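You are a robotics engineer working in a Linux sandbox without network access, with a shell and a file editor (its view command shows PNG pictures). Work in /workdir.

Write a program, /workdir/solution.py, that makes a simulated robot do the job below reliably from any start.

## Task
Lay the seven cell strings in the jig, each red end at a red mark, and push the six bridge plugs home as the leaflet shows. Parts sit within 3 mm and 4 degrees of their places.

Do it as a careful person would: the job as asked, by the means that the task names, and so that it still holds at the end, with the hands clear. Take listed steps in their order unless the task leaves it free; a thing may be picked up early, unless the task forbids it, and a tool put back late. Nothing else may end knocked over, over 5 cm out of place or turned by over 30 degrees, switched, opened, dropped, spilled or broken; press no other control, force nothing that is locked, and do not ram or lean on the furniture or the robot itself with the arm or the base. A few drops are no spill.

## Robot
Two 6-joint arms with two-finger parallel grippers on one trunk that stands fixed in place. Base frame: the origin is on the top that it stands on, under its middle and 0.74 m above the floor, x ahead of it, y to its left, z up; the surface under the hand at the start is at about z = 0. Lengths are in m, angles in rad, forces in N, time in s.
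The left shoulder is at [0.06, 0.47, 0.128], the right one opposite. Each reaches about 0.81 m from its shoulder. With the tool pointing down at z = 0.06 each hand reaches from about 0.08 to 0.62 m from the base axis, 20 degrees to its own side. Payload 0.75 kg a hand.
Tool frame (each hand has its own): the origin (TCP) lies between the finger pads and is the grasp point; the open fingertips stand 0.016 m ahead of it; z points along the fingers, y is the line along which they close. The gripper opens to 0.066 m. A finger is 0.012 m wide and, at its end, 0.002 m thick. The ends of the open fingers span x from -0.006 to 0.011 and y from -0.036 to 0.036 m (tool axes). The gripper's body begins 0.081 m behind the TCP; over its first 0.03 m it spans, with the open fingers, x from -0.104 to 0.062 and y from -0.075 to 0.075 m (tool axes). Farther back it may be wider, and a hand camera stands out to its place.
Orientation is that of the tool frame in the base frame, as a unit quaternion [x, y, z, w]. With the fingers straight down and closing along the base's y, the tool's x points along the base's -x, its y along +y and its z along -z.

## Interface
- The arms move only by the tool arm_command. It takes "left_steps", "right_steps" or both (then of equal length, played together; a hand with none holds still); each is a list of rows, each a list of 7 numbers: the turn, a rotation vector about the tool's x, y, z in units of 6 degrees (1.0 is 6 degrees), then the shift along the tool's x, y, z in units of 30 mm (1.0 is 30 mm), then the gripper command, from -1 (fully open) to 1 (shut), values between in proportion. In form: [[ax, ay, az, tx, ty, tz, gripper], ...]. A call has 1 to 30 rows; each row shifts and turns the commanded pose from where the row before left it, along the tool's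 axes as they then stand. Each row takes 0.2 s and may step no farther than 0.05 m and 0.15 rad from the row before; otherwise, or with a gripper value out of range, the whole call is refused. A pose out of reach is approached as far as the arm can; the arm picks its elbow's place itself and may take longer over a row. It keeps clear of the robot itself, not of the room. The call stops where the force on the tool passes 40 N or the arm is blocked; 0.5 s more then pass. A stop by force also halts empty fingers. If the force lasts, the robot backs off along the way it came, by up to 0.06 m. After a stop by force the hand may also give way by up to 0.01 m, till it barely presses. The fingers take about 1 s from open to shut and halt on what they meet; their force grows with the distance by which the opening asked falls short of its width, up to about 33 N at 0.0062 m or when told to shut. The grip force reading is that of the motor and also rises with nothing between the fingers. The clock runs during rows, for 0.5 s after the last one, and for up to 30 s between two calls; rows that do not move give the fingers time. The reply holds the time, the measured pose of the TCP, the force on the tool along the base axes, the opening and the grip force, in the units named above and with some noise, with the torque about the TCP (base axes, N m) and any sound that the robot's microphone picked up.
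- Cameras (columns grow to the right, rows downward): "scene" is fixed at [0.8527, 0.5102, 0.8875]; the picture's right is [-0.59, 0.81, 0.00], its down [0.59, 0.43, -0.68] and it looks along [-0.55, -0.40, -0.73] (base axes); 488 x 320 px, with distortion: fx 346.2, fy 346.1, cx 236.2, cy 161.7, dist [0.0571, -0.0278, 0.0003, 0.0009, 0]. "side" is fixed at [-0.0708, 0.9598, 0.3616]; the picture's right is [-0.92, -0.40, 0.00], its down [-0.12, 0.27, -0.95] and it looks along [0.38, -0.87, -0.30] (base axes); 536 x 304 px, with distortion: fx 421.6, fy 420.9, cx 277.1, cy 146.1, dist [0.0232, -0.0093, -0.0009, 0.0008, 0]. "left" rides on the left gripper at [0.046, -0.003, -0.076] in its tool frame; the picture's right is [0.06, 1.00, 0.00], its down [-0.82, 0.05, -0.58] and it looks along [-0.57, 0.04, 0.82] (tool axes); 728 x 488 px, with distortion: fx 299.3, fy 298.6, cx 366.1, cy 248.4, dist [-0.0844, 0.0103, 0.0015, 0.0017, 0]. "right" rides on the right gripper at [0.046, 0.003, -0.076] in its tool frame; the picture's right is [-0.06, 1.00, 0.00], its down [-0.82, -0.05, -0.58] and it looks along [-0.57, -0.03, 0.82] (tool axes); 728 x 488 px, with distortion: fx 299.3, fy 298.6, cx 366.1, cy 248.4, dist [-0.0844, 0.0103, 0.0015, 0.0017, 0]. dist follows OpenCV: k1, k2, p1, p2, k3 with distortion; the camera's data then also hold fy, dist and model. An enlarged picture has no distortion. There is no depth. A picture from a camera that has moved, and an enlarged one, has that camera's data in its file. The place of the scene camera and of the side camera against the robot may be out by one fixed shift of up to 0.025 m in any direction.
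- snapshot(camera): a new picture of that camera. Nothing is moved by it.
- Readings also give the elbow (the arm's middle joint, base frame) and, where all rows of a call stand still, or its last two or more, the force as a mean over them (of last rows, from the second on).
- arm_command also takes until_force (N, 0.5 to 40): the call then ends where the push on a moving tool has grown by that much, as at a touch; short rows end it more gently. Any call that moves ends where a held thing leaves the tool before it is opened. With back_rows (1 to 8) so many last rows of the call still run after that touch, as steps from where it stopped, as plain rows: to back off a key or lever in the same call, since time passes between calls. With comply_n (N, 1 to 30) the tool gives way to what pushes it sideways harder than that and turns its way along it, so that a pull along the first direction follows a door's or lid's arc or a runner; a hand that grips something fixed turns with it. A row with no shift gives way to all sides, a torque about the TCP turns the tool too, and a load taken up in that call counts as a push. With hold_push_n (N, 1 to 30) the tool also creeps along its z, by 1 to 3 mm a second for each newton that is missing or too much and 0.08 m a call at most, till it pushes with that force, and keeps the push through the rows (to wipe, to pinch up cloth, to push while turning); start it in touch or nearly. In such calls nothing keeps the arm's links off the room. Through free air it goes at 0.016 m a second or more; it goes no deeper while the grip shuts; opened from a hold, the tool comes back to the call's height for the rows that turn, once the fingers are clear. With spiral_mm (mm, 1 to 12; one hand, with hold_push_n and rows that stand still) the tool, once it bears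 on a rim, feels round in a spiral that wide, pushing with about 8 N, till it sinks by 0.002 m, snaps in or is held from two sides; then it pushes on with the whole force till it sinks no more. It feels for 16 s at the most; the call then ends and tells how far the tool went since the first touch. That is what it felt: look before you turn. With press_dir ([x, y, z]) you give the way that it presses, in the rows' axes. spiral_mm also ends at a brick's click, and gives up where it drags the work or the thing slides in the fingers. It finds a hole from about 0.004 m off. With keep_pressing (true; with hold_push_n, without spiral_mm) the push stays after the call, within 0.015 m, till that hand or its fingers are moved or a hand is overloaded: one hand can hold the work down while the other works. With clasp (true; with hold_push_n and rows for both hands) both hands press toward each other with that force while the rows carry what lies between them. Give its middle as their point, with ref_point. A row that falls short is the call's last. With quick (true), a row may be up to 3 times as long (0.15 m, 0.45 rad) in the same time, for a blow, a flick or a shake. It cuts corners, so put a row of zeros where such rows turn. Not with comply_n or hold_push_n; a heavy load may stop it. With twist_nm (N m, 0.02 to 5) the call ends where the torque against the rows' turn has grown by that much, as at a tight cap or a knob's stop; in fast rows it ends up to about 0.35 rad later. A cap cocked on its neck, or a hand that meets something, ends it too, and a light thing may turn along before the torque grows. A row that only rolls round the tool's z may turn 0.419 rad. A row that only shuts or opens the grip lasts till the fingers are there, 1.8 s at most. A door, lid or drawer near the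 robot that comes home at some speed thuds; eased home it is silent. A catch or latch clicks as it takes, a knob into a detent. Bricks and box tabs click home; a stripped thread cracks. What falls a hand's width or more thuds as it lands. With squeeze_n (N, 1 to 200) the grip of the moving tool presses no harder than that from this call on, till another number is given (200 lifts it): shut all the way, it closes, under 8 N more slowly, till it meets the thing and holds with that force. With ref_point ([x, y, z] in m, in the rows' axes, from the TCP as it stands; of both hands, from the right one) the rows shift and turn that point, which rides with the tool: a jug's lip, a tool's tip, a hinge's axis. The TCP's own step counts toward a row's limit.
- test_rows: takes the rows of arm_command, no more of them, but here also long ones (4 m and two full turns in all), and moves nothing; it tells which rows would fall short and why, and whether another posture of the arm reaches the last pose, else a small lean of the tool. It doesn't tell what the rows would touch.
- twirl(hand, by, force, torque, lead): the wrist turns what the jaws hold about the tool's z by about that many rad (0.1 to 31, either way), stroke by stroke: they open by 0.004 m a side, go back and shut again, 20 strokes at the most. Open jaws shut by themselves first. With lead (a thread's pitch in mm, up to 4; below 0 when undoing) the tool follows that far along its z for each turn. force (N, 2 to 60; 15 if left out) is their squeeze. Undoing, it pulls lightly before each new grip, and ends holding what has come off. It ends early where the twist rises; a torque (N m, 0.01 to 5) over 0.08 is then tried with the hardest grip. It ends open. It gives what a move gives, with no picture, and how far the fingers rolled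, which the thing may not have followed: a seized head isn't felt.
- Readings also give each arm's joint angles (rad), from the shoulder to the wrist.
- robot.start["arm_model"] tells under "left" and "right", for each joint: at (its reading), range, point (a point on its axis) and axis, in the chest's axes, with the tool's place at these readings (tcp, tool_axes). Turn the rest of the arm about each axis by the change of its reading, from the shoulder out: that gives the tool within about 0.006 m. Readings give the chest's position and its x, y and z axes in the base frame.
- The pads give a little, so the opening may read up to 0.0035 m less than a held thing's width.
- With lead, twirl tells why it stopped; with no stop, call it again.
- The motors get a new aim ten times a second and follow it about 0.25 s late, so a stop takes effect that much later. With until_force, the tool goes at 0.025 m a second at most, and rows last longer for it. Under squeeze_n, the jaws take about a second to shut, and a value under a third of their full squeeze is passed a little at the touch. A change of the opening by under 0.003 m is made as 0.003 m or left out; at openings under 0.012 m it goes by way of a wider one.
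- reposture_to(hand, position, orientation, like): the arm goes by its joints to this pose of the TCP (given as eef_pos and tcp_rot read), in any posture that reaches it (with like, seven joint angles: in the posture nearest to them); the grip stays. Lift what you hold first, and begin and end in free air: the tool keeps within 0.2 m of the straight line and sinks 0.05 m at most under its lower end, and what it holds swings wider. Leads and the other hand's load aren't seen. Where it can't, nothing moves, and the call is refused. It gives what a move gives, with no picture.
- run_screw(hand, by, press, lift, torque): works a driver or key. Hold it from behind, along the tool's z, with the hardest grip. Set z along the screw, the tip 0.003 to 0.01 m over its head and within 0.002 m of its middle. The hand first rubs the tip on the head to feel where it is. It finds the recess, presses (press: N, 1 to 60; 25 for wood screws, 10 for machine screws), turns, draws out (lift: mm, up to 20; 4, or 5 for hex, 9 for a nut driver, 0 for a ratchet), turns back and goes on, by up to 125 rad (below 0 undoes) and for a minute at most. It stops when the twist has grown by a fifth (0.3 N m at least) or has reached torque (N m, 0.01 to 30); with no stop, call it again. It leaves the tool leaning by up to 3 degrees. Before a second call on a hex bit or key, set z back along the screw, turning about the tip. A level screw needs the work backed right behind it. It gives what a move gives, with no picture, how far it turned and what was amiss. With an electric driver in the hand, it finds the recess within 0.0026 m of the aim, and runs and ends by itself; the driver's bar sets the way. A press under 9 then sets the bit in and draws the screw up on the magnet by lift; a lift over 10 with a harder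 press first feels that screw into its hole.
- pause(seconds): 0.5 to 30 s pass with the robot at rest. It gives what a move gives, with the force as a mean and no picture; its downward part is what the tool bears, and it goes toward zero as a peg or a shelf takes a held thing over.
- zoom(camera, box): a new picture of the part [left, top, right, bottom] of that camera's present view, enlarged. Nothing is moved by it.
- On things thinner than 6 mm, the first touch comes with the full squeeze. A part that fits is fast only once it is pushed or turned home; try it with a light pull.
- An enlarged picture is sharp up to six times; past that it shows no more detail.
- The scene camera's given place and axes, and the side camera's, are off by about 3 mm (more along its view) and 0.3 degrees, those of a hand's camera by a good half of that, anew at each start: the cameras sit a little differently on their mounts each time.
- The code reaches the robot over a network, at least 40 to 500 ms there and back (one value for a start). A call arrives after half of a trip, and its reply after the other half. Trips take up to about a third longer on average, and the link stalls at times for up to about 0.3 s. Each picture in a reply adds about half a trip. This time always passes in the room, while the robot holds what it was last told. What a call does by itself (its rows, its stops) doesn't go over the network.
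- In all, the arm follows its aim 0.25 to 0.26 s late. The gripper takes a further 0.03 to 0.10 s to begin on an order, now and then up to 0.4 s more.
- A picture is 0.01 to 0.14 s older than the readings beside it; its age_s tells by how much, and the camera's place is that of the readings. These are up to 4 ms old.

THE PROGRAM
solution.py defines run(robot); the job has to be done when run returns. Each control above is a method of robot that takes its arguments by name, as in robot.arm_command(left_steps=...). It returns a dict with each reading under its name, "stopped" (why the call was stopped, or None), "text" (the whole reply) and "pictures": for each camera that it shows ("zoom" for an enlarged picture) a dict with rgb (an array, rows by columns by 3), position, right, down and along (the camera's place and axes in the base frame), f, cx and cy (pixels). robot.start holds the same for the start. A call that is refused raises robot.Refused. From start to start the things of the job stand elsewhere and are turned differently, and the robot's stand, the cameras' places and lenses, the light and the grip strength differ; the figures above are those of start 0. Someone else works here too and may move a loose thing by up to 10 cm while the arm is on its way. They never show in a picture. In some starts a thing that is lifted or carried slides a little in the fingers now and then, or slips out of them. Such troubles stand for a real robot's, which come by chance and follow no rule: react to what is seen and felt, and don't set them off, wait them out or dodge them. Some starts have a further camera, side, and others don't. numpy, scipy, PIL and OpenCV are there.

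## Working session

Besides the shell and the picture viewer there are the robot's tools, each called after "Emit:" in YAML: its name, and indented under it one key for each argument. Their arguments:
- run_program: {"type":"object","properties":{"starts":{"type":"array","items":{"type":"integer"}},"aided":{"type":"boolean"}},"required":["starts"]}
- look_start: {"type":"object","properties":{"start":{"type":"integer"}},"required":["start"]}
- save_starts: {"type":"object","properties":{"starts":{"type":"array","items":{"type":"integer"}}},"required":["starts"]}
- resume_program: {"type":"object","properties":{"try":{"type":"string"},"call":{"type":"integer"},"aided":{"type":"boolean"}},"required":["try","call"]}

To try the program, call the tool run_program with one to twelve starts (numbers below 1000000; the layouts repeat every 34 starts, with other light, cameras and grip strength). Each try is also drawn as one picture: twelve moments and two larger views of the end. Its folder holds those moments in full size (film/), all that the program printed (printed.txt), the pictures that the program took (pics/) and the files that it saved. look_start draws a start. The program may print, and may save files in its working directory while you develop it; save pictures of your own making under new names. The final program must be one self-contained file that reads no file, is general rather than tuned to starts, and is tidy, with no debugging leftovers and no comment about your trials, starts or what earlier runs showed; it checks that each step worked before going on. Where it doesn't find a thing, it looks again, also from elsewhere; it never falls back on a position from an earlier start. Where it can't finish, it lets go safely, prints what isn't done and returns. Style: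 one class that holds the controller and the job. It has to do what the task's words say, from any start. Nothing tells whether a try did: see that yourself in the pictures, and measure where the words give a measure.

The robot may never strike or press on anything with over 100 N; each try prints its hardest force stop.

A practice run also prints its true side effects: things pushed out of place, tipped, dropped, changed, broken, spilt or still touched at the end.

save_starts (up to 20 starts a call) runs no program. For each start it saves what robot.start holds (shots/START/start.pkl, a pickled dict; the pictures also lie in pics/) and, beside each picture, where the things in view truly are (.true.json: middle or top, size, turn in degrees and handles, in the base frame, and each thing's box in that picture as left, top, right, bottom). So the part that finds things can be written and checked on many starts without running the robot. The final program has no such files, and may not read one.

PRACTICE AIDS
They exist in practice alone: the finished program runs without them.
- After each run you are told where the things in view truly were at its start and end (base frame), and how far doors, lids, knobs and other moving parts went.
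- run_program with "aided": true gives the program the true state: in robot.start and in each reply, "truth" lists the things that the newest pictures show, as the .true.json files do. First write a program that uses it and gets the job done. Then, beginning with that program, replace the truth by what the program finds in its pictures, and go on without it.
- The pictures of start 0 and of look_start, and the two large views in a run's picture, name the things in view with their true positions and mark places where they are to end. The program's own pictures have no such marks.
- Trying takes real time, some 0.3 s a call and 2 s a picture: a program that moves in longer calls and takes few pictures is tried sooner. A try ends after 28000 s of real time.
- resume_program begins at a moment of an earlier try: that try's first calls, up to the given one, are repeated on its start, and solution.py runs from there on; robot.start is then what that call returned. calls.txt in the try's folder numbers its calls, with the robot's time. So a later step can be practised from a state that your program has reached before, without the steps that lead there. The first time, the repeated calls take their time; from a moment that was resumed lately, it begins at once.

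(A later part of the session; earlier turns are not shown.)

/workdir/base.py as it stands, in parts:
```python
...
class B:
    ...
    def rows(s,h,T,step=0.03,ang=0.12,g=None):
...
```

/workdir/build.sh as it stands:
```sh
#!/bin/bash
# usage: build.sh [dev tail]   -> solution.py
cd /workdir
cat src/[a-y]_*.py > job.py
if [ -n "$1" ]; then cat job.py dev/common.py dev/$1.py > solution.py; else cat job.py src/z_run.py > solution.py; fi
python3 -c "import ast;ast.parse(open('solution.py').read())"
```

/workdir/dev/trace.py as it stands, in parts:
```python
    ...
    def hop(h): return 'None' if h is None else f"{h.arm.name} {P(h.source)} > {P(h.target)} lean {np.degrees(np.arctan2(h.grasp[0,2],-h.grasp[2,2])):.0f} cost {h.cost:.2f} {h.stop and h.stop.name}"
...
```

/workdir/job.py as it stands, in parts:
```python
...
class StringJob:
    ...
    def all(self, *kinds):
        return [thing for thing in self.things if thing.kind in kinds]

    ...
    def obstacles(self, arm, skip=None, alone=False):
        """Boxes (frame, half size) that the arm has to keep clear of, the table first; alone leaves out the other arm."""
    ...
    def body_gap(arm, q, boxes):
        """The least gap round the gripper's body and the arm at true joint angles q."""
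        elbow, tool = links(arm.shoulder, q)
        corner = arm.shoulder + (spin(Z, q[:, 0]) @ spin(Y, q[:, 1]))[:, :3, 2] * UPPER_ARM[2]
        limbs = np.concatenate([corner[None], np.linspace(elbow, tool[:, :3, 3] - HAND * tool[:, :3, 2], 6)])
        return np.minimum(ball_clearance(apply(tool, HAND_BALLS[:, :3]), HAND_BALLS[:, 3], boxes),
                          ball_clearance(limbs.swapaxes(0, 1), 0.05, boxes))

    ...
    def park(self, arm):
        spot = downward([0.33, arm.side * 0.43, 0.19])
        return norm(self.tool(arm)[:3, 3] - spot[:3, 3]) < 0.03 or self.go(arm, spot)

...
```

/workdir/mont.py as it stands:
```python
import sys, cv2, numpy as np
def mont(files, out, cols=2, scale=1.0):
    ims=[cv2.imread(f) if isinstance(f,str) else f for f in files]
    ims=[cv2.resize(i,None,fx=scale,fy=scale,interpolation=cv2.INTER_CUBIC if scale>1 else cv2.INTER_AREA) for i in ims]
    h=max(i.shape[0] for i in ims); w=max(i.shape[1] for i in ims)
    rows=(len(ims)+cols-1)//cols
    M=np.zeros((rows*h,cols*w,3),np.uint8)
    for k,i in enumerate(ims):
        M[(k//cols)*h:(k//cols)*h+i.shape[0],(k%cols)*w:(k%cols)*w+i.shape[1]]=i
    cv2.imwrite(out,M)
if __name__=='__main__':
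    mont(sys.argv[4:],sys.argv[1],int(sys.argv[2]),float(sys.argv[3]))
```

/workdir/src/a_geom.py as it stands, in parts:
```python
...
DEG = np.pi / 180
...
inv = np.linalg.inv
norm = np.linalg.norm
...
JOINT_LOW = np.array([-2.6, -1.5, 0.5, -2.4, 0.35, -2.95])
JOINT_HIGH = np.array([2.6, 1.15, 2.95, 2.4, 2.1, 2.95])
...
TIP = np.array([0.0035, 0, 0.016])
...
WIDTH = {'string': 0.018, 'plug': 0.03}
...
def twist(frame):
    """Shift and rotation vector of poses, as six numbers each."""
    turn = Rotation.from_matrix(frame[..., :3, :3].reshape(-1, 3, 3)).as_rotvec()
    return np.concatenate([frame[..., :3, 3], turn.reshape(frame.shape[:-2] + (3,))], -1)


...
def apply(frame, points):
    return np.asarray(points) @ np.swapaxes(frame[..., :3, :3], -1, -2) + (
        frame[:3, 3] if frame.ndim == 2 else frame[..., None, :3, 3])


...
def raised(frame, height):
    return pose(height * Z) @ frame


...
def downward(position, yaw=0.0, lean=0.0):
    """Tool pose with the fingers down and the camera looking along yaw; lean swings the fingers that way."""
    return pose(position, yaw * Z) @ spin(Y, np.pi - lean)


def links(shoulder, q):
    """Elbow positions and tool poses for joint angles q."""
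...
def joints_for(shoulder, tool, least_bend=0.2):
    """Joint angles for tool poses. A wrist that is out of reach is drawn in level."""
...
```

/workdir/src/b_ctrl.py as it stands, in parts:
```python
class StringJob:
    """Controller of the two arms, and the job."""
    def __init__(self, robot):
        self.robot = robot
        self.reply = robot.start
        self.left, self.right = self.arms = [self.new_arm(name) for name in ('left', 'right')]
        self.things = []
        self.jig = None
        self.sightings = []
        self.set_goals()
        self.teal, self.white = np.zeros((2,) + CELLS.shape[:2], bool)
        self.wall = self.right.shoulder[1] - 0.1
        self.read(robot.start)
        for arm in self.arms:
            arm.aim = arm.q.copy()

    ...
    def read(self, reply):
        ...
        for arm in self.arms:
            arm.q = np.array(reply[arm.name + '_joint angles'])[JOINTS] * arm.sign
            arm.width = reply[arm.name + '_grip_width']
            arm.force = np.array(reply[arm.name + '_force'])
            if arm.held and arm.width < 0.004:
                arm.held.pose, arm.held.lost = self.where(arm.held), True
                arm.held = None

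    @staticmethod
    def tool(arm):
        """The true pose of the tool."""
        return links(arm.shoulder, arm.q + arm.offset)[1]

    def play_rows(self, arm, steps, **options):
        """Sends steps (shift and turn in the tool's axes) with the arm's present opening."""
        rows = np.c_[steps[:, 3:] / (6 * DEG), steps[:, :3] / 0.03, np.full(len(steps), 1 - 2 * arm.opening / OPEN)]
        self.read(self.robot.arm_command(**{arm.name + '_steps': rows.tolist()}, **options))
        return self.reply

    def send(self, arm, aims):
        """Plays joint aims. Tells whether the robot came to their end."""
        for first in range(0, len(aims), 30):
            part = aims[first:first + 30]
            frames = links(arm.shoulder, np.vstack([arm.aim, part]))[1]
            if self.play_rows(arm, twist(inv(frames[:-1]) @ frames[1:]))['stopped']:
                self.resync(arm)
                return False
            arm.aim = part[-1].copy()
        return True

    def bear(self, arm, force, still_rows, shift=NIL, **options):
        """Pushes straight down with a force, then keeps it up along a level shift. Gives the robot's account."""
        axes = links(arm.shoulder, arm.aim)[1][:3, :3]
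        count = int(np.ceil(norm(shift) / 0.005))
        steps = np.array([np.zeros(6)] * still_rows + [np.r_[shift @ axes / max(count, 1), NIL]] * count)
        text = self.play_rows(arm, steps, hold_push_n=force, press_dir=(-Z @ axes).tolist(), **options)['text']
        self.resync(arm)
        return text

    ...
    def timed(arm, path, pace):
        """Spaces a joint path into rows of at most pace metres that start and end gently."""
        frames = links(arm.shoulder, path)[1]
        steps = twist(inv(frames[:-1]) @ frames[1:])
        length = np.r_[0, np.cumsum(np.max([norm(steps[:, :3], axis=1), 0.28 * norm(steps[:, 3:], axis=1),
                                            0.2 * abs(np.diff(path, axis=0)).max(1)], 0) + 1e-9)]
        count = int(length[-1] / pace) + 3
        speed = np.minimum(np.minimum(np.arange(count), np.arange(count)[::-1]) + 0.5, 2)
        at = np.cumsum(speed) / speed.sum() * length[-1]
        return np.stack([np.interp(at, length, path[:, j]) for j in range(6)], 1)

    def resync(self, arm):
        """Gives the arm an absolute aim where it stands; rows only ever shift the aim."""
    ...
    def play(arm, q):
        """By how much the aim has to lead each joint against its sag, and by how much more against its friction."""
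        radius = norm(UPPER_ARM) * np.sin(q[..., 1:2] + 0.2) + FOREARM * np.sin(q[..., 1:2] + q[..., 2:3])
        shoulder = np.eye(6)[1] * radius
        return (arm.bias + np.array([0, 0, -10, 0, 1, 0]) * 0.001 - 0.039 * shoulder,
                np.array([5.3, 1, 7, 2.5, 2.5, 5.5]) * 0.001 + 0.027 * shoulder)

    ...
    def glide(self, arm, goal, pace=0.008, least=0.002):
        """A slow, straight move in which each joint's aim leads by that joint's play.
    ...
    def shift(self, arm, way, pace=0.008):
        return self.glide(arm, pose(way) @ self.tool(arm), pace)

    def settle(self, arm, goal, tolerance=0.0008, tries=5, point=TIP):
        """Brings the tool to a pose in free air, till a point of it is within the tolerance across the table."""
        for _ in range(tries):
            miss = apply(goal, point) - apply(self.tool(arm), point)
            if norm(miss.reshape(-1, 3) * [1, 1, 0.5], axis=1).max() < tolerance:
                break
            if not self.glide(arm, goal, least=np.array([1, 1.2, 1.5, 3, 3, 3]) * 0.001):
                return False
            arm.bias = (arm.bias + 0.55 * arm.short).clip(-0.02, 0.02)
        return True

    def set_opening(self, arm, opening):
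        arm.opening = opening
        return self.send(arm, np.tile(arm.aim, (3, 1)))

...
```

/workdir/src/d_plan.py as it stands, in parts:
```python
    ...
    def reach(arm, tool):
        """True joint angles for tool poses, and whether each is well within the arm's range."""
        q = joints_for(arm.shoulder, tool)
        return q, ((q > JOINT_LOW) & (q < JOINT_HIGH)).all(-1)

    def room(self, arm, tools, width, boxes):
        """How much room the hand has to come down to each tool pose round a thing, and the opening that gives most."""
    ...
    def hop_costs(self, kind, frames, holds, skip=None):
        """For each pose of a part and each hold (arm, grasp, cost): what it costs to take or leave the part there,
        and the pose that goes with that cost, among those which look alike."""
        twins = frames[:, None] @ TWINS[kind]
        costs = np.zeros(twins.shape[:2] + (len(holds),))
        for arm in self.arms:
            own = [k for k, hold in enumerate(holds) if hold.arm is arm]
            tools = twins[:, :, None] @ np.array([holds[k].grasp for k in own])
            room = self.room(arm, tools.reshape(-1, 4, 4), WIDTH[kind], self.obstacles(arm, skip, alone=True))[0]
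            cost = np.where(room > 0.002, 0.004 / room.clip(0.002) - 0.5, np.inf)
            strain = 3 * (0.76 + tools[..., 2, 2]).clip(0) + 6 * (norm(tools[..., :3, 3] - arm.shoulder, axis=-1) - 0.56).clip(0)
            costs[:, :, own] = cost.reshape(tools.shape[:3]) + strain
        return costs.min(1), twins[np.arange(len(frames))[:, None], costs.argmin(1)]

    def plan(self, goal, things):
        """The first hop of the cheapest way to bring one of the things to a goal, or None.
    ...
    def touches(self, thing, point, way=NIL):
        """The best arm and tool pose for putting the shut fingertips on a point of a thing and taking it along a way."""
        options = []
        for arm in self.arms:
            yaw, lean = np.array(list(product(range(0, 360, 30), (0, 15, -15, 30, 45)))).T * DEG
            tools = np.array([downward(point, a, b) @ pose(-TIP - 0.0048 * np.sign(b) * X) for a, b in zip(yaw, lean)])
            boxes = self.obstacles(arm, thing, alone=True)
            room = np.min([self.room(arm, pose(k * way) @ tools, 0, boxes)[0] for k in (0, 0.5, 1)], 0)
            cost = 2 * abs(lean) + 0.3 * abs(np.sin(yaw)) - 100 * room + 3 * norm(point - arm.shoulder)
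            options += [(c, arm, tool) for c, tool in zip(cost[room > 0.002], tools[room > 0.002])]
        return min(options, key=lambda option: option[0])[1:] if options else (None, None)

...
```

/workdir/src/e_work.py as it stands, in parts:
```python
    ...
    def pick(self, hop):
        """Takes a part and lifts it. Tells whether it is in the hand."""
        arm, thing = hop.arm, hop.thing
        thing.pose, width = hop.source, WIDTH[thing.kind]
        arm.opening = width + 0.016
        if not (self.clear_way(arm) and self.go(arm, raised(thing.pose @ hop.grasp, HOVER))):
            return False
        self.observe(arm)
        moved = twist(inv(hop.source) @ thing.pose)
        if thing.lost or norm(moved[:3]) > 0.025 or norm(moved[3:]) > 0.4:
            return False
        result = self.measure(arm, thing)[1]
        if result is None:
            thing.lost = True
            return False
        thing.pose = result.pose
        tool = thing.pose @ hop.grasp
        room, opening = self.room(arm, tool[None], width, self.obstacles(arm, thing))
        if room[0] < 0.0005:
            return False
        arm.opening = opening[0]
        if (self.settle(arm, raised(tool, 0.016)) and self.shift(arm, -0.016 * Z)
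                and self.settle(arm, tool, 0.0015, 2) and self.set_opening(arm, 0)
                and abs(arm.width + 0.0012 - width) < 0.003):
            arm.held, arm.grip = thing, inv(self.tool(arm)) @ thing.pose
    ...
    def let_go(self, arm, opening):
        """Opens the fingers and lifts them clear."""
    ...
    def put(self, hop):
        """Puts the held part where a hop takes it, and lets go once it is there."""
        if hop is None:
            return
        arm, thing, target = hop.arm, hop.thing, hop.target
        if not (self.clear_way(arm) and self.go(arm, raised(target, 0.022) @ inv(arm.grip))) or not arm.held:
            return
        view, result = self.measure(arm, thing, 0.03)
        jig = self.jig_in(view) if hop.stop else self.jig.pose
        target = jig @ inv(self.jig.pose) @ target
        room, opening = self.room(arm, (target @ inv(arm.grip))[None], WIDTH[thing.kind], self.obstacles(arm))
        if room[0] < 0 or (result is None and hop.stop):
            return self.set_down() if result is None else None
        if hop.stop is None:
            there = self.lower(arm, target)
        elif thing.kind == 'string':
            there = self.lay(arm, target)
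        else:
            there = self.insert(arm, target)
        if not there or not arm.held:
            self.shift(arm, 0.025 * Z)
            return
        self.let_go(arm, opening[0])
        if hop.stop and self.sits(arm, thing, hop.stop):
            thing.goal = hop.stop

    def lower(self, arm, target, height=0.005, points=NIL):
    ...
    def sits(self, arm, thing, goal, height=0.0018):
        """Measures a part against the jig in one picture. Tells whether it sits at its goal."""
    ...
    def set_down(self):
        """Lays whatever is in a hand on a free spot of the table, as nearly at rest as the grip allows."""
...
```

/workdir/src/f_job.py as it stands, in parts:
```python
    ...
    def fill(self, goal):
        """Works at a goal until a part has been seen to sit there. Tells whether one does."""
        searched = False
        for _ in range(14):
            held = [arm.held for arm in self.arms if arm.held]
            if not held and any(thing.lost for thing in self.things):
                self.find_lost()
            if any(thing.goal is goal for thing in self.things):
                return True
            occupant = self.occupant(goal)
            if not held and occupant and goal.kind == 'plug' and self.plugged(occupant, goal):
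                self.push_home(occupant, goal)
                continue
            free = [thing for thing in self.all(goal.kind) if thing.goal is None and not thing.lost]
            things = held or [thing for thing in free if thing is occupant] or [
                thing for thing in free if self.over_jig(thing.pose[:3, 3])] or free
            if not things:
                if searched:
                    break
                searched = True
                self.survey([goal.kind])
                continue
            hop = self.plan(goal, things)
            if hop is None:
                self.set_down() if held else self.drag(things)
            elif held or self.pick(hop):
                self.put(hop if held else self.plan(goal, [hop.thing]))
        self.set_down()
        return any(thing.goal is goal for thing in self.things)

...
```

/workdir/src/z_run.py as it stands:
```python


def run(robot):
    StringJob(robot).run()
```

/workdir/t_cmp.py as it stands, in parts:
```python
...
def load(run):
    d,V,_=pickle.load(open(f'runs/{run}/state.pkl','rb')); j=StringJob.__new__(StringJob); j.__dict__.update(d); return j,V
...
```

Emit:
run_program:
  starts: [1]

```text
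start 1: the program crashed; ended at 1028 s after 485 calls; force stops 0; side effects: none; picture: runs/017_start1/film.png
truly, at the start (base frame, m): short cell string middle [0.323, 0.459, 0.011], turned 88.0 degrees; short cell string middle [0.314, 0.376, 0.011], turned 96.0 degrees; short cell string middle [0.235, 0.296, 0.011], turned 88.0 degrees; short cell string middle [0.194, 0.222, 0.011], turned -87.0 degrees; short cell string middle [0.279, -0.216, 0.011], turned 96.0 degrees; short cell string middle [0.262, -0.32, 0.011], turned -96.0 degrees; short cell string middle [0.262, -0.488, 0.011], turned -141.0 degrees; bridge plug middle [0.422, -0.277, 0.027], turned -89.0 degrees; bridge plug middle [0.566, -0.222, 0.006], turned -86.0 degrees; bridge plug middle [0.423, -0.339, 0.027], turned -89.0 degrees; bridge plug middle [0.494, -0.189, 0.006], turned -131.0 degrees; bridge plug middle [0.425, -0.401, 0.027], turned -89.0 degrees; bridge plug middle [0.606, -0.293, 0.006], turned 167.0 degrees; leaflet middle [0.57, 0.183, 0.133], turned -89.0 degrees; bridge plug holder middle [0.445, -0.339, 0.011], turned -89.0 degrees
truly, at the end (base frame, m): short cell string middle [0.309, 0.093, 0.029], turned -90.0 degrees; short cell string middle [0.311, 0.137, 0.029], turned 90.0 degrees; short cell string middle [0.309, 0.002, 0.029], turned -90.0 degrees; short cell string middle [0.309, 0.047, 0.029], turned 90.0 degrees; short cell string middle [0.31, -0.043, 0.029], turned 90.0 degrees; short cell string middle [0.31, -0.133, 0.029], turned 90.0 degrees; short cell string middle [0.262, -0.488, 0.011], turned -141.0 degrees; bridge plug middle [0.422, -0.277, 0.027], turned -89.0 degrees; bridge plug middle [0.566, -0.222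, 0.006], turned -86.0 degrees; bridge plug middle [0.423, -0.339, 0.027], turned -89.0 degrees; bridge plug middle [0.494, -0.189, 0.006], turned -131.0 degrees; bridge plug middle [0.425, -0.401, 0.027], turned -89.0 degrees; bridge plug middle [0.606, -0.293, 0.006], turned 167.0 degrees; bridge plug holder middle [0.445, -0.339, 0.011], turned -89.0 degrees; leaflet middle [0.57, 0.183, 0.133], turned -89.0 degrees
The robot refused a move: row 1 steps farther than a row can; nothing moved
{'survey': 2, 'fill': 8, 'pick': 23, 'put': 6, 'find_lost': 1} 111 pics
Traceback (most recent call last):
  File "solution.py", line 1585, in run
    try: j.run()
         ~~~~~^^
  File "solution.py", line 1499, in run
    self.park(arm)
    ~~~~~~~~~^^^^^
  File "solution.py", line 1104, in park
    return norm(self.tool(arm)[:3, 3] - spot[:3, 3]) < 0.03 or self.go(arm, spot)
                                                               ~~~~~~~^^^^^^^^^^^
  File "solution.py", line 1540, in g
    try: r=f(*a,**k)
           ~^^^^^^^^
  File "solution.py", line 1100, in go
    return best is not None and self.travel(arm, best)
                                ~~~~~~~~~~~^^^^^^^^^^^
  File "solution.py", line 613, in travel
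    return self.send(arm, path + sag + friction * np.tanh(np.diff(path, axis=0, prepend=arm.q[None]) / 0.003))
           ~~~~~~~~~^^^^^^^^^^^^^^^^^^^^^^^^^^^^^^^^^^^^^^^^^^^^^^^^^^^^^^^^^^^^^^^^^^^^^^^^^^^^^^^^^^^^^^^^^^
  File "solution.py", line 561, in send
    if self.play_rows(arm, twist(inv(frames[:-1]) @ frames[1:]))['stopped']:
       ~~~~~~~~~~~~~~^^^^^^^^^^^^^^^^^^^^^^^^^^^^^^^^^^^^^^^^^^^
  File "solution.py", line 1540, in g
    try: r=f(*a,**k)
           ~^^^^^^^^
  File "solution.py", line 553, in play_rows
    self.read(self.robot.arm_command(**{arm.name + '_steps': rows.tolist()}, **options))
              ~~~~~~~~~~~~~~~~~~~~~~^^^^^^^^^^^^^^^^^^^^^^^^^^^^^^^^^^^^^^^^^^^^^^^^^^^
Refused: row 1 steps farther than a row can; nothing moved
```

```bash
cd /workdir && cut -c1-190 runs/017_start1/trace.txt | sed -n '17,200p' | awk 'NR<48 || NR>60' | head -110; wc -l solution.py job.py
```

```text
 195.4    add -> plug [ 429.4 -278.6   22. ] z [0. 0. 1.]
 195.4  prepare -> (True, {'jig': 1, 'string': 7, 'plug': 6, 'holder': 1, 'leaflet': 1})
 195.4  fill == the string of lane 1
 195.4   pick right [ 267.6 -320.9    0. ] > [ 311.6 -133.5   19.1] lean -0 cost 0.17 the string of lane 1
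 201.3    measure -> 0.98 150 [ 0.  -0.1 -0.  -0.  -0.1 -0. ]
 212.9    measure -> 0.85 88 [ 0.6 -0.5 -0.4  0.3 -0.2 -0.3]
 212.9   pick -> True w 0.0169
 212.9   put right [ 269.6 -322.    33.7] > [ 311.6 -133.5   19.1] lean -1 cost 0.23 the string of lane 1
 222.8    measure -> 0.87 91 [-0.1 -0.3  0.9 -0.6 -0.   0. ]
 229.3     lower -> [ 1.5 -0.3 -0.1 -0.4  0.1  0.1]
 231.0    lay -> [ 1.4 -0.2  1.6 -0.2  1.3  0. ]
 236.8     measure -> 0.96 129 [-1.   0.2 -3.   0.1 -1.9 -0.1]
 236.8    sits -> True [ 0.2  0.3 -0.5 -0.  -0.1 -0.1]
 236.8  fill == the string of lane 3
 236.8   pick right [ 283.8 -216.7    0. ] > [310.9 -43.5  19.1] lean -0 cost 0.17 the string of lane 3
 239.6    measure -> 0.98 151 [ 0.3 -0.1  0.3  0.1 -0.   0. ]
 251.2    measure -> 0.95 98 [-0.8 -1.3  1.3 -0.4  0.  -0.5]
 251.2   pick -> True w 0.0169
 251.2   put right [ 282.5 -215.7   35.3] > [310.9 -43.5  19.1] lean -0 cost 0.20 the string of lane 3
 256.1    measure -> 0.79 81 [-0.4 -0.2  0.6 -0.   0.   0. ]
 269.4     lower -> [ 0.9 -0.4  0.1 -0.1 -0.1  0.2]
 271.1    lay -> [ 0.9 -0.4  1.1 -0.1  1.   0.2]
 276.8     measure -> 0.96 128 [-0.7  0.3 -1.6  0.1 -1.2 -0.2]
 276.8    sits -> True [-0.1 -0.5 -0.6 -0.  -0.1  0. ]
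 276.8  fill == the string of lane 5
 276.8   pick left [192.6 219.9   0. ] > [310.2  46.5  19.1] lean -0 cost 0.17 the string of lane 5
 289.9    measure -> 0.99 153 [ 0.8 -0.1  0.9  0.1 -0.   0. ]
 308.4    measure -> 0.93 93 [ 0.2  1.  -0.   0.3 -0.1  0.5]
 308.4   pick -> True w 0.0169
 308.4   put left [194.2 222.   35.6] > [310.2  46.5  19.1] lean -0 cost 0.09 the string of lane 5
 318.4    measure -> 0.92 92 [-0.1  0.1 -0.2  0.  -0.  -0.1]
 331.6     lower -> [ 1.3 -0.3 -0.3 -0.  -0.1 -0.1]
 333.3    lay -> [ 1.1 -1.3  2.6 -0.1  1.  -0. ]
 339.1     measure -> 1.00 147 [-0.4  1.  -3.4  0.1 -1.1 -0.1]
 339.1    sits -> True [ 0.5 -0.4 -0.5  0.1  0.1 -0.1]
 339.1  fill == the string of lane 7
 339.1   pick left [315.2 375.4   0. ] > [309.4 136.5  19.1] lean -0 cost 0.17 the string of lane 7
 343.3    measure -> 0.99 153 [ 1.7 -0.   1.9  0.   0.   0. ]
 358.0    measure -> 0.96 95 [-0.3  0.7  0.5  0.1 -0.1 -0.1]
 358.0   pick -> True w 0.0169
 358.0   put left [311.8 376.5  35.6] > [309.4 136.5  19.1] lean -0 cost 0.27 the string of lane 7
 362.8    measure -> 0.95 94 [ 0.1 -0.2  0.1 -0.1 -0.  -0.1]
 372.7     lower -> [ 0.1  0.7  0.1  0.3  0.2 -0.2]
 374.4    lay -> [-0.1  0.5  1.8  0.1  1.3 -0.1]
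 380.2     measure -> 0.97 150 [-0.8  0.3 -2.9 -0.1 -1.2 -0. ]
 380.2    sits -> True [-1.1  0.4 -0.9 -0.1  0.2  0. ]
 380.2  fill == the string of lane 2
 468.7   pick -> False w 0.046
 468.7   pick right [ 269.  -491.4    0.8] > [311.3 -88.5  19.1] lean 0 cost 0.17 the string of lane 2
 470.9    measure -> 0.99 151 [-0.4  0.2  0.6 -0.   0.1  0. ]
 485.4    settle -> True off [-6.9 -0.4 29.6]
 493.1    settle -> True off [-8.5 -0.3 30.1]
 501.0   pick -> False w 0.046
 501.0   pick right [ 268.8 -491.4    0.6] > [311.3 -88.5  19.1] lean 0 cost 0.17 the string of lane 2
 503.2    measure -> 0.99 148 [-0.3  0.1  0.8  0.   0.1 -0. ]
 517.6    settle -> True off [-8.3 -1.2 29.3]
 525.4    settle -> True off [-7.4 -1.3 31.7]
 533.2   pick -> False w 0.046
 533.2   pick right [ 268.9 -491.8    0.8] > [311.3 -88.5  19.1] lean 0 cost 0.17 the string of lane 2
 535.4    measure -> 0.99 147 [-0.4  0.2  0.6 -0.   0.   0. ]
 549.8    settle -> True off [-8.4 -2.4 30.8]
 557.9    settle -> True off [-9.6 -2.2 34.4]
 565.7   pick -> False w 0.046
 565.7   pick right [ 268.8 -491.5    0.6] > [311.3 -88.5  19.1] lean 0 cost 0.17 the string of lane 2
 567.9    measure -> 0.99 147 [-0.5  0.1  0.8 -0.1 -0.1  0. ]
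 583.2    settle -> True off [-8.2 -1.7 34.2]
 591.6    settle -> True off [-9.6 -2.4 34.3]
 599.6   pick -> False w 0.046
 599.6   pick right [ 268.8 -491.5    0.8] > [311.3 -88.5  19.1] lean 0 cost 0.17 the string of lane 2
 601.8    measure -> 0.99 147 [-0.5  0.2  0.6  0.  -0.   0. ]
 617.1    settle -> True off [-9.1 -1.3 33.3]
 625.4    settle -> True off [-10.7  -1.5  37.4]
 633.3   pick -> False w 0.046
 633.3   pick right [ 269.1 -491.5    0.6] > [311.3 -88.5  19.1] lean 0 cost 0.17 the string of lane 2
 635.6    measure -> 0.99 144 [-0.5  0.1  0.8 -0.  -0.   0. ]
 651.0    settle -> True off [-9.8 -0.8 37.6]
 659.8    settle -> True off [-11.3  -1.5  39.9]
 667.6   pick -> False w 0.046
 667.6   pick right [ 268.5 -491.9    0.8] > [311.3 -88.5  19.1] lean 0 cost 0.17 the string of lane 2
 669.9    measure -> 0.99 141 [-0.6  0.1  0.8 -0.  -0.1  0. ]
 685.4    settle -> True off [-11.4  -0.4  38. ]
 694.2    settle -> True off [-11.8  -0.6  39.6]
 702.2   pick -> False w 0.046
 702.2   pick right [ 268.6 -491.8    0.8] > [311.3 -88.5  19.1] lean 0 cost 0.17 the string of lane 2
 704.6    measure -> 0.99 143 [-0.4  0.2  0.8 -0.1  0.   0. ]
 720.1    settle -> True off [-11.1  -2.3  38.5]
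 728.9    settle -> True off [-12.   -3.7  39.6]
 736.7   pick -> False w 0.046
 736.7   pick right [ 268.9 -491.5    0.8] > [311.3 -88.5  19.1] lean 0 cost 0.17 the string of lane 2
 739.1    measure -> 0.99 147 [-0.6  0.2  0.9 -0.  -0.1  0. ]
 754.5    settle -> True off [-10.4  -1.9  39.8]
 763.3    settle -> True off [-10.5  -2.2  39.1]
 771.2   pick -> False w 0.046
 771.2   pick right [ 268.8 -491.6    0.9] > [311.3 -88.5  19.1] lean 0 cost 0.17 the string of lane 2
 773.5    measure -> 0.99 145 [-0.4  0.1  0.7 -0.2  0.   0. ]
 789.1    settle -> True off [-11.3  -1.3  37.3]
 797.9    settle -> True off [-10.7  -0.9  39.1]
 806.0   pick -> False w 0.046
 806.0   pick right [ 268.7 -491.8    0.7] > [311.3 -88.5  19.1] lean 0 cost 0.17 the string of lane 2
 808.3    measure -> 0.99 144 [-0.6  0.1  0.8 -0.1 -0.1  0. ]
 823.9    settle -> True off [-10.3  -0.2  38.1]
 832.7    settle -> True off [-11.8  -2.4  38.7]
 840.6   pick -> False w 0.046
 840.6  fill -> FAILED
 840.6  fill == the string of lane 4
 840.6   pick left [233.7 295.5   0. ] > [310.5   1.5  19.1] lean 0 cost 0.17 the string of lane 4
 849.1    measure -> 0.98 149 [-1.2  0.1  1.3  0.   0.   0. ]
 864.2    measure -> 0.93 93 [-0.2 -0.1  0.2 -0.2  0.1 -0. ]
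 864.2   pick -> True w 0.0169
 864.2   put left [234.9 296.4  35.5] > [310.5   1.5  19.1] lean 0 cost 0.16 the string of lane 4
  1586 solution.py
  1501 job.py
  3087 total
```

```bash
cd /workdir && sed -n '/== the string of lane 2/,+7p;/== bridge plug 1/,$p' runs/017_start1/trace.txt | cut -c1-200; cat > dev/e9.py <<'EOF'
def run(robot):
    j=StringJob(robot); a=j.right; j.resync(a); j.park(a); OUT=[]
    def test(T):
        path=np.linspace(a.aim,joints_for(a.shoulder,raised(T,.1)),6); fr=np.concatenate([links(a.shoulder,path)[1],T[None]])
        st=twist(inv(fr[:-1])@fr[1:]); rows=np.c_[st[:,3:]/(6*DEG),st[:,:3]/.03,np.zeros(len(st))]
        return robot.test_rows(right_steps=rows.tolist())
    r=test(downward([.21,-.54,.023],39*DEG)); print(r)
    for ang in (-25,40):
      for yaw in (-150,-90,-45,0,45,90,150):
        row=[]
        for rad in (.14,.16,.18,.2,.22,.25):
            T=downward(a.shoulder*[1,1,0]+[rad*np.cos(ang*DEG),rad*np.sin(ang*DEG),.023],(ang+yaw)*DEG); r=test(T); OUT.append((ang,yaw,rad,r['text'],j.body_gap(a,joints_for(a.shoulder,T)[None],j.obstacles(a,alone=True)[2:])[0]))
    pickle.dump(OUT,open('out.pkl','wb'))
EOF
./build.sh e9
```

```text
 380.2  fill == the string of lane 2
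 380.2   pick right [ 269.  -492.4    0. ] > [311.3 -88.5  19.1] lean 0 cost 0.17 the string of lane 2
 387.7    measure -> 0.99 153 [-0.5  0.2  0.6 -0.   0.   0. ]
 399.1    settle -> True off [-4.8 -1.1 16. ]
 407.0   pick -> False w 0.046
 407.0   pick right [ 269.2 -491.3    0.6] > [311.3 -88.5  19.1] lean 0 cost 0.17 the string of lane 2
 409.4    measure -> 0.99 153 [-0.4  0.3  0.7  0.   0.1  0. ]
 421.8    settle -> True off [-4.5 -1.4 17.5]
 941.9  fill == bridge plug 1
 941.9   pick right [ 429.4 -278.6   22. ] > [415.1 -65.2  27.6] lean 35 cost 0.05 bridge plug 1
 954.5    measure -> 0.92 57 [ 1.1  0.3 -1.5  0.3  0.3  0.2]
 969.2    settle -> True off [-8.5 -3.6 31.5]
 977.4    settle -> True off [-9.2 -3.4 33.8]
 985.7   pick -> False w 0.0465
 985.7   pick right [ 429.  -338.6   22. ] > [415.1 -65.2  27.6] lean 35 cost 0.06 bridge plug 1
 994.6    measure -> 0.88 45 [ 2.3  0.1 -3.7 -0.2 -0.4 -0.4]
1008.6    settle -> True off [-6.9 -2.3 26.5]
1015.8    settle -> True off [-7.5 -2.6 27.7]
1023.7   pick -> False w 0.0464
1023.7   pick right [ 431.4 -400.4   22. ] > [415.1 -65.2  27.6] lean 20 cost 0.10 bridge plug 1
1026.0    measure -> FAIL bad1
1026.0   pick -> False w 0.0464
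1026.0   find_lost plug[ 431.4 -400.4   22. ]
1026.0    survey {'plug'}
```

Emit:
run_program:
  starts: [1]

```text
start 1: the program ran to its end; ended at 39 s after 87 calls; force stops 0; side effects: none; picture: runs/018_start1/film.png
truly, at the start (base frame, m): short cell string middle [0.323, 0.459, 0.011], turned 88.0 degrees; short cell string middle [0.314, 0.376, 0.011], turned 96.0 degrees; short cell string middle [0.235, 0.296, 0.011], turned 88.0 degrees; short cell string middle [0.194, 0.222, 0.011], turned -87.0 degrees; short cell string middle [0.279, -0.216, 0.011], turned 96.0 degrees; short cell string middle [0.262, -0.32, 0.011], turned -96.0 degrees; short cell string middle [0.262, -0.488, 0.011], turned -141.0 degrees; bridge plug middle [0.422, -0.277, 0.027], turned -89.0 degrees; bridge plug middle [0.566, -0.222, 0.006], turned -86.0 degrees; bridge plug middle [0.423, -0.339, 0.027], turned -89.0 degrees; bridge plug middle [0.494, -0.189, 0.006], turned -131.0 degrees; bridge plug middle [0.425, -0.401, 0.027], turned -89.0 degrees; bridge plug middle [0.606, -0.293, 0.006], turned 167.0 degrees; leaflet middle [0.57, 0.183, 0.133], turned -89.0 degrees; bridge plug holder middle [0.445, -0.339, 0.011], turned -89.0 degrees
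truly, at the end (base frame, m): short cell string middle [0.323, 0.459, 0.011], turned 88.0 degrees; short cell string middle [0.314, 0.376, 0.011], turned 96.0 degrees; short cell string middle [0.235, 0.296, 0.011], turned 88.0 degrees; short cell string middle [0.194, 0.222, 0.011], turned -87.0 degrees; short cell string middle [0.279, -0.216, 0.011], turned 96.0 degrees; short cell string middle [0.262, -0.32, 0.011], turned -96.0 degrees; short cell string middle [0.262, -0.488, 0.011], turned -141.0 degrees; bridge plug middle [0.422, -0.277, 0.027], turned -89.0 degrees; bridge plug middle [0.566, -0.222, 0.006], turned -86.0 degrees; bridge plug middle [0.423, -0.339, 0.027], turned -89.0 degrees; bridge plug middle [0.494, -0.189, 0.006], turned -131.0 degrees; bridge plug middle [0.425, -0.401, 0.027], turned -89.0 degrees; bridge plug middle [0.606, -0.293, 0.006], turned 167.0 degrees; bridge plug holder middle [0.445, -0.339, 0.011], turned -89.0 degrees; leaflet middle [0.57, 0.183, 0.133], turned -89.0 degrees
{'stopped': None, 'text': "right hand would fall short: row 6 (row 6: the arm would meet the robot's body; short by 0.054 m and 0.0 rad; no clear posture reaches the last pose from here; it does with the tool turned by [-0.332, 0.401, 0.0] rad about the base axes)", 'right hand would fall short': "row 6 (row 6: the arm would meet the robot's body; short by 0.054 m and 0.0 rad; no clear posture reaches the last pose from here; it does with the tool turned by [-0.332, 0.401, 0.0] rad about the base axes)", 'pictures': {}}
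```

```bash
cd /workdir && python3 - <<'EOF'
import pickle,re,itertools
O=pickle.load(open('runs/018_start1/out.pkl','rb'))
for k,g in itertools.groupby(O,key=lambda o:o[:2]):
    print(k,[ (o[2],re.search(r'short by ([\d.]+)',o[3]).group(1) if 'short by' in o[3] else 'ok',round(o[4]*1e3)) for o in g])
print({re.sub(r'[\d.]+','',o[3])[:90] for o in O})
EOF
python3 mont.py v/a.png 2 1.3 start0/pics/000_side.png shots/1/pics/000_scene.png
```

```text
(-25, -150) [(0.14, '0.052', -11), (0.16, 'ok', -1), (0.18, 'ok', 14), (0.2, 'ok', 30), (0.22, 'ok', 30), (0.25, 'ok', 30)]
(-25, -90) [(0.14, '0.079', -7), (0.16, '0.057', 13), (0.18, 'ok', 30), (0.2, 'ok', 30), (0.22, 'ok', 30), (0.25, 'ok', 30)]
(-25, -45) [(0.14, '0.081', -2), (0.16, '0.051', 17), (0.18, 'ok', 30), (0.2, 'ok', 30), (0.22, 'ok', 30), (0.25, 'ok', 30)]
(-25, 0) [(0.14, 'ok', 10), (0.16, 'ok', 29), (0.18, 'ok', 30), (0.2, 'ok', 30), (0.22, 'ok', 30), (0.25, 'ok', 30)]
(-25, 45) [(0.14, '0.083', -1), (0.16, '0.041', 19), (0.18, 'ok', 30), (0.2, 'ok', 30), (0.22, 'ok', 30), (0.25, 'ok', 30)]
(-25, 90) [(0.14, '0.081', -7), (0.16, '0.064', 13), (0.18, 'ok', 30), (0.2, 'ok', 30), (0.22, 'ok', 30), (0.25, 'ok', 30)]
(-25, 150) [(0.14, '0.058', -13), (0.16, 'ok', -4), (0.18, 'ok', 15), (0.2, 'ok', 30), (0.22, 'ok', 30), (0.25, 'ok', 30)]
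(40, -150) [(0.14, '0.047', -15), (0.16, 'ok', 5), (0.18, 'ok', 25), (0.2, 'ok', 30), (0.22, 'ok', 30), (0.25, 'ok', 30)]
(40, -90) [(0.14, '0.079', -8), (0.16, '0.059', 9), (0.18, 'ok', 29), (0.2, 'ok', 30), (0.22, 'ok', 30), (0.25, 'ok', 30)]
(40, -45) [(0.14, '0.08', 10), (0.16, '0.044', 30), (0.18, 'ok', 30), (0.2, 'ok', 30), (0.22, 'ok', 30), (0.25, 'ok', 30)]
(40, 0) [(0.14, 'ok', 5), (0.16, 'ok', 24), (0.18, 'ok', 30), (0.2, 'ok', 30), (0.22, 'ok', 30), (0.25, 'ok', 30)]
(40, 45) [(0.14, '0.079', 9), (0.16, '0.035', 22), (0.18, 'ok', 30), (0.2, 'ok', 30), (0.22, 'ok', 30), (0.25, 'ok', 30)]
(40, 90) [(0.14, '0.077', -8), (0.16, '0.058', 9), (0.18, 'ok', 29), (0.2, 'ok', 30), (0.22, 'ok', 30), (0.25, 'ok', 30)]
(40, 150) [(0.14, '0.057', -9), (0.16, '0.009', 10), (0.18, 'ok', 23), (0.2, 'ok', 30), (0.22, 'ok', 30), (0.25, 'ok', 30)]
{'every row is in reach', "right hand would fall short: row  (row : the arm would meet the robot's body; short by  m "}
```

```bash
cd /workdir && python3 - <<'EOF'
s=open('src/b_ctrl.py').read()
a=s.index("    def send(self"); b=s.index("    def bear(self")
s=s[:a]+'''    def send(self, arm, aims):
        """Plays joint aims, with rows put in where they lie far apart. Tells whether the arm came to their end."""
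        aims = np.vstack([arm.aim, aims])
        parts = np.ceil(self.lengths(arm, aims) / 0.039).astype(int)
        aims = np.vstack([np.linspace(a, b, count + 1)[1:] for a, b, count in zip(aims, aims[1:], parts)])
        for first in range(0, len(aims), 30):
            frames = links(arm.shoulder, np.vstack([arm.aim, aims[first:first + 30]]))[1]
            stopped = self.play_rows(arm, twist(inv(frames[:-1]) @ frames[1:]))['stopped']
            arm.aim = aims[first:first + 30][-1].copy()
            sag, friction = self.play(arm, arm.q)
            if stopped or (abs(arm.aim - arm.q - sag) - friction).max() > 0.04:
                self.resync(arm)
                return False
        return True

'''+s[b:]
a=s.index("    @staticmethod\n    def timed"); b=s.index("        count = int(length[-1] / pace) + 3")
s=s[:a]+'''    @staticmethod
    def lengths(arm, path):
        """The length of each step of a joint path in metres, with turns counted in."""
        frames = links(arm.shoulder, path)[1]
        steps = twist(inv(frames[:-1]) @ frames[1:])
        return np.max([norm(steps[:, :3], axis=1), 0.28 * norm(steps[:, 3:], axis=1),
                       0.2 * abs(np.diff(path, axis=0)).max(1)], 0) + 1e-9

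    def timed(self, arm, path, pace):
        """Spaces a joint path into rows of about pace metres that start and end gently."""
        length = np.r_[0, np.cumsum(self.lengths(arm, path))]
'''+s[b:]
a=s.index("    def settle(self"); b=s.index("    def set_opening")
s=s[:a]+'''    def settle(self, arm, goal, tolerance=0.0008, tries=5, points=TIP):
        """Brings the tool to a pose in free air, if it can till the given points of it are within the tolerance."""
        def miss():
            way = apply(goal, points) - apply(self.tool(arm), points)
            return norm(way.reshape(-1, 3) * [1, 1, 0.5], axis=1).max()

        for _ in range(tries):
            if miss() < tolerance:
                break
            if not self.glide(arm, goal, least=np.array([1, 1.2, 1.5, 3, 3, 3]) * 0.001):
                return False
            arm.bias = (arm.bias + 0.55 * arm.short).clip(-0.02, 0.02)
        if miss() > 0.004:
            arm.bias *= 0
            self.resync(arm)
        return miss() < 0.004

'''+s[b:]
s=s.replace("        self.sightings = []\n","        self.sightings = []\n        self.failures = []\n")
open('src/b_ctrl.py','w').write(s)

s=open('src/d_plan.py').read()
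s=s.replace('''        """True joint angles for tool poses, and whether each is well within the arm's range."""
        q = joints_for(arm.shoulder, tool)
        return q, ((q > JOINT_LOW) & (q < JOINT_HIGH)).all(-1)
''','''        """True joint angles for tool poses, and whether each is well within range and away from the arm's own foot."""
        q = joints_for(arm.shoulder, tool)
        body = tool[..., :2, 3] - 0.1 * tool[..., :2, 2] - arm.shoulder[:2]
        return q, ((q > JOINT_LOW) & (q < JOINT_HIGH)).all(-1) & (norm(body, axis=-1) > 0.19)

    def setbacks(self, arm, tools):
        """How often the arm has failed at about each of the tool poses."""
        return sum((norm(tools[..., :3, 3] - tool[:3, 3], axis=-1) < 0.015)
                   & (norm(tools[..., :3, :3] - tool[:3, :3], axis=(-1, -2)) < 0.2)
                   for who, tool in self.failures if who is arm)
''')
s=s.replace("cost.reshape(tools.shape[:3]) + strain","cost.reshape(tools.shape[:3]) + strain + 0.7 * self.setbacks(arm, tools)")
s=s.replace("- 100 * room + 3 * norm(point - arm.shoulder)\n","- 100 * room + 3 * norm(point - arm.shoulder)\n            cost += 0.5 * self.setbacks(arm, tools)\n")
open('src/d_plan.py','w').write(s)

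s=open('src/f_job.py').read()
s=s.replace('''            elif held or self.pick(hop):
                self.put(hop if held else self.plan(goal, [hop.thing]))
''','''            elif held and not self.put(hop):
                self.failures.append((hop.arm, hop.target @ hop.grasp))
            elif not held and not self.pick(hop):
                self.failures.append((hop.arm, hop.source @ hop.grasp))
''').replace("range(14)","range(20)")
open('src/f_job.py','w').write(s)

s=open('src/e_work.py').read()
s=s.replace('''        """Puts the held part where a hop takes it, and lets go once it is there."""
        if hop is None:
            return
''','''        """Puts the held part where a hop takes it, and lets go once it is there. Tells whether it came that far."""
''')
s=s.replace('''or not arm.held:
            return
        view, result''','''or not arm.held:
            return False
        view, result''')
s=s.replace('''        if room[0] < 0 or (result is None and hop.stop):
            return self.set_down() if result is None else None
''','''        if result is None:
            self.set_down()
        if result is None or room[0] < 0:
            return False
''')
s=s.replace('''            self.shift(arm, 0.025 * Z)
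            return
        self.let_go(arm, opening[0])
        if hop.stop and self.sits(arm, thing, hop.stop):
            thing.goal = hop.stop
''','''            self.shift(arm, 0.025 * Z)
            return False
        self.let_go(arm, opening[0])
        thing.goal = hop.stop if hop.stop and self.sits(arm, thing, hop.stop) else None
        return True
''')
s=s.replace("        thing.pose, width = hop.source, WIDTH[thing.kind]\n","        thing.pose, width = hop.source, WIDTH[thing.kind]\n")
open('src/e_work.py','w').write(s)
EOF
./build.sh trace
```

```text
(no output)
```

Emit:
run_program:
  starts: [1]

```text
start 1: the program ran to its end; ended at 3394 s after 1489 calls; force stops 0; side effects: none; picture: runs/019_start1/film.png
truly, at the start (base frame, m): short cell string middle [0.323, 0.459, 0.011], turned 88.0 degrees; short cell string middle [0.314, 0.376, 0.011], turned 96.0 degrees; short cell string middle [0.235, 0.296, 0.011], turned 88.0 degrees; short cell string middle [0.194, 0.222, 0.011], turned -87.0 degrees; short cell string middle [0.279, -0.216, 0.011], turned 96.0 degrees; short cell string middle [0.262, -0.32, 0.011], turned -96.0 degrees; short cell string middle [0.262, -0.488, 0.011], turned -141.0 degrees; bridge plug middle [0.422, -0.277, 0.027], turned -89.0 degrees; bridge plug middle [0.566, -0.222, 0.006], turned -86.0 degrees; bridge plug middle [0.423, -0.339, 0.027], turned -89.0 degrees; bridge plug middle [0.494, -0.189, 0.006], turned -131.0 degrees; bridge plug middle [0.425, -0.401, 0.027], turned -89.0 degrees; bridge plug middle [0.606, -0.293, 0.006], turned 167.0 degrees; leaflet middle [0.57, 0.183, 0.133], turned -89.0 degrees; bridge plug holder middle [0.445, -0.339, 0.011], turned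 -89.0 degrees
truly, at the end (base frame, m): short cell string middle [0.31, 0.091, 0.029], turned -90.0 degrees; short cell string middle [0.31, 0.137, 0.029], turned 90.0 degrees; short cell string middle [0.31, 0.001, 0.029], turned -90.0 degrees; short cell string middle [0.31, 0.047, 0.029], turned 90.0 degrees; short cell string middle [0.31, -0.043, 0.029], turned 90.0 degrees; short cell string middle [0.309, -0.133, 0.029], turned 90.0 degrees; short cell string middle [0.31, -0.088, 0.029], turned -90.0 degrees; bridge plug middle [0.414, 0.024, 0.028], turned -90.0 degrees; bridge plug middle [0.206, -0.02, 0.029], turned -90.0 degrees; bridge plug middle [0.414, 0.114, 0.029], turned 90.0 degrees; bridge plug middle [0.206, 0.069, 0.028], turned -90.0 degrees; bridge plug middle [0.206, -0.11, 0.028], turned -90.0 degrees; bridge plug middle [0.414, -0.065, 0.028], turned 90.0 degrees; bridge plug holder middle [0.445, -0.34, 0.011], turned -89.0 degrees; leaflet middle [0.57, 0.183, 0.133], turned -89.0 degrees
All strings are laid and all plugs are home.
{'survey': 2, 'fill': 39, 'pick': 23, 'put': 30, 'push_home': 53, 'examine': 56, 'find_lost': 1, 'inspect': 3} 392 pics
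```

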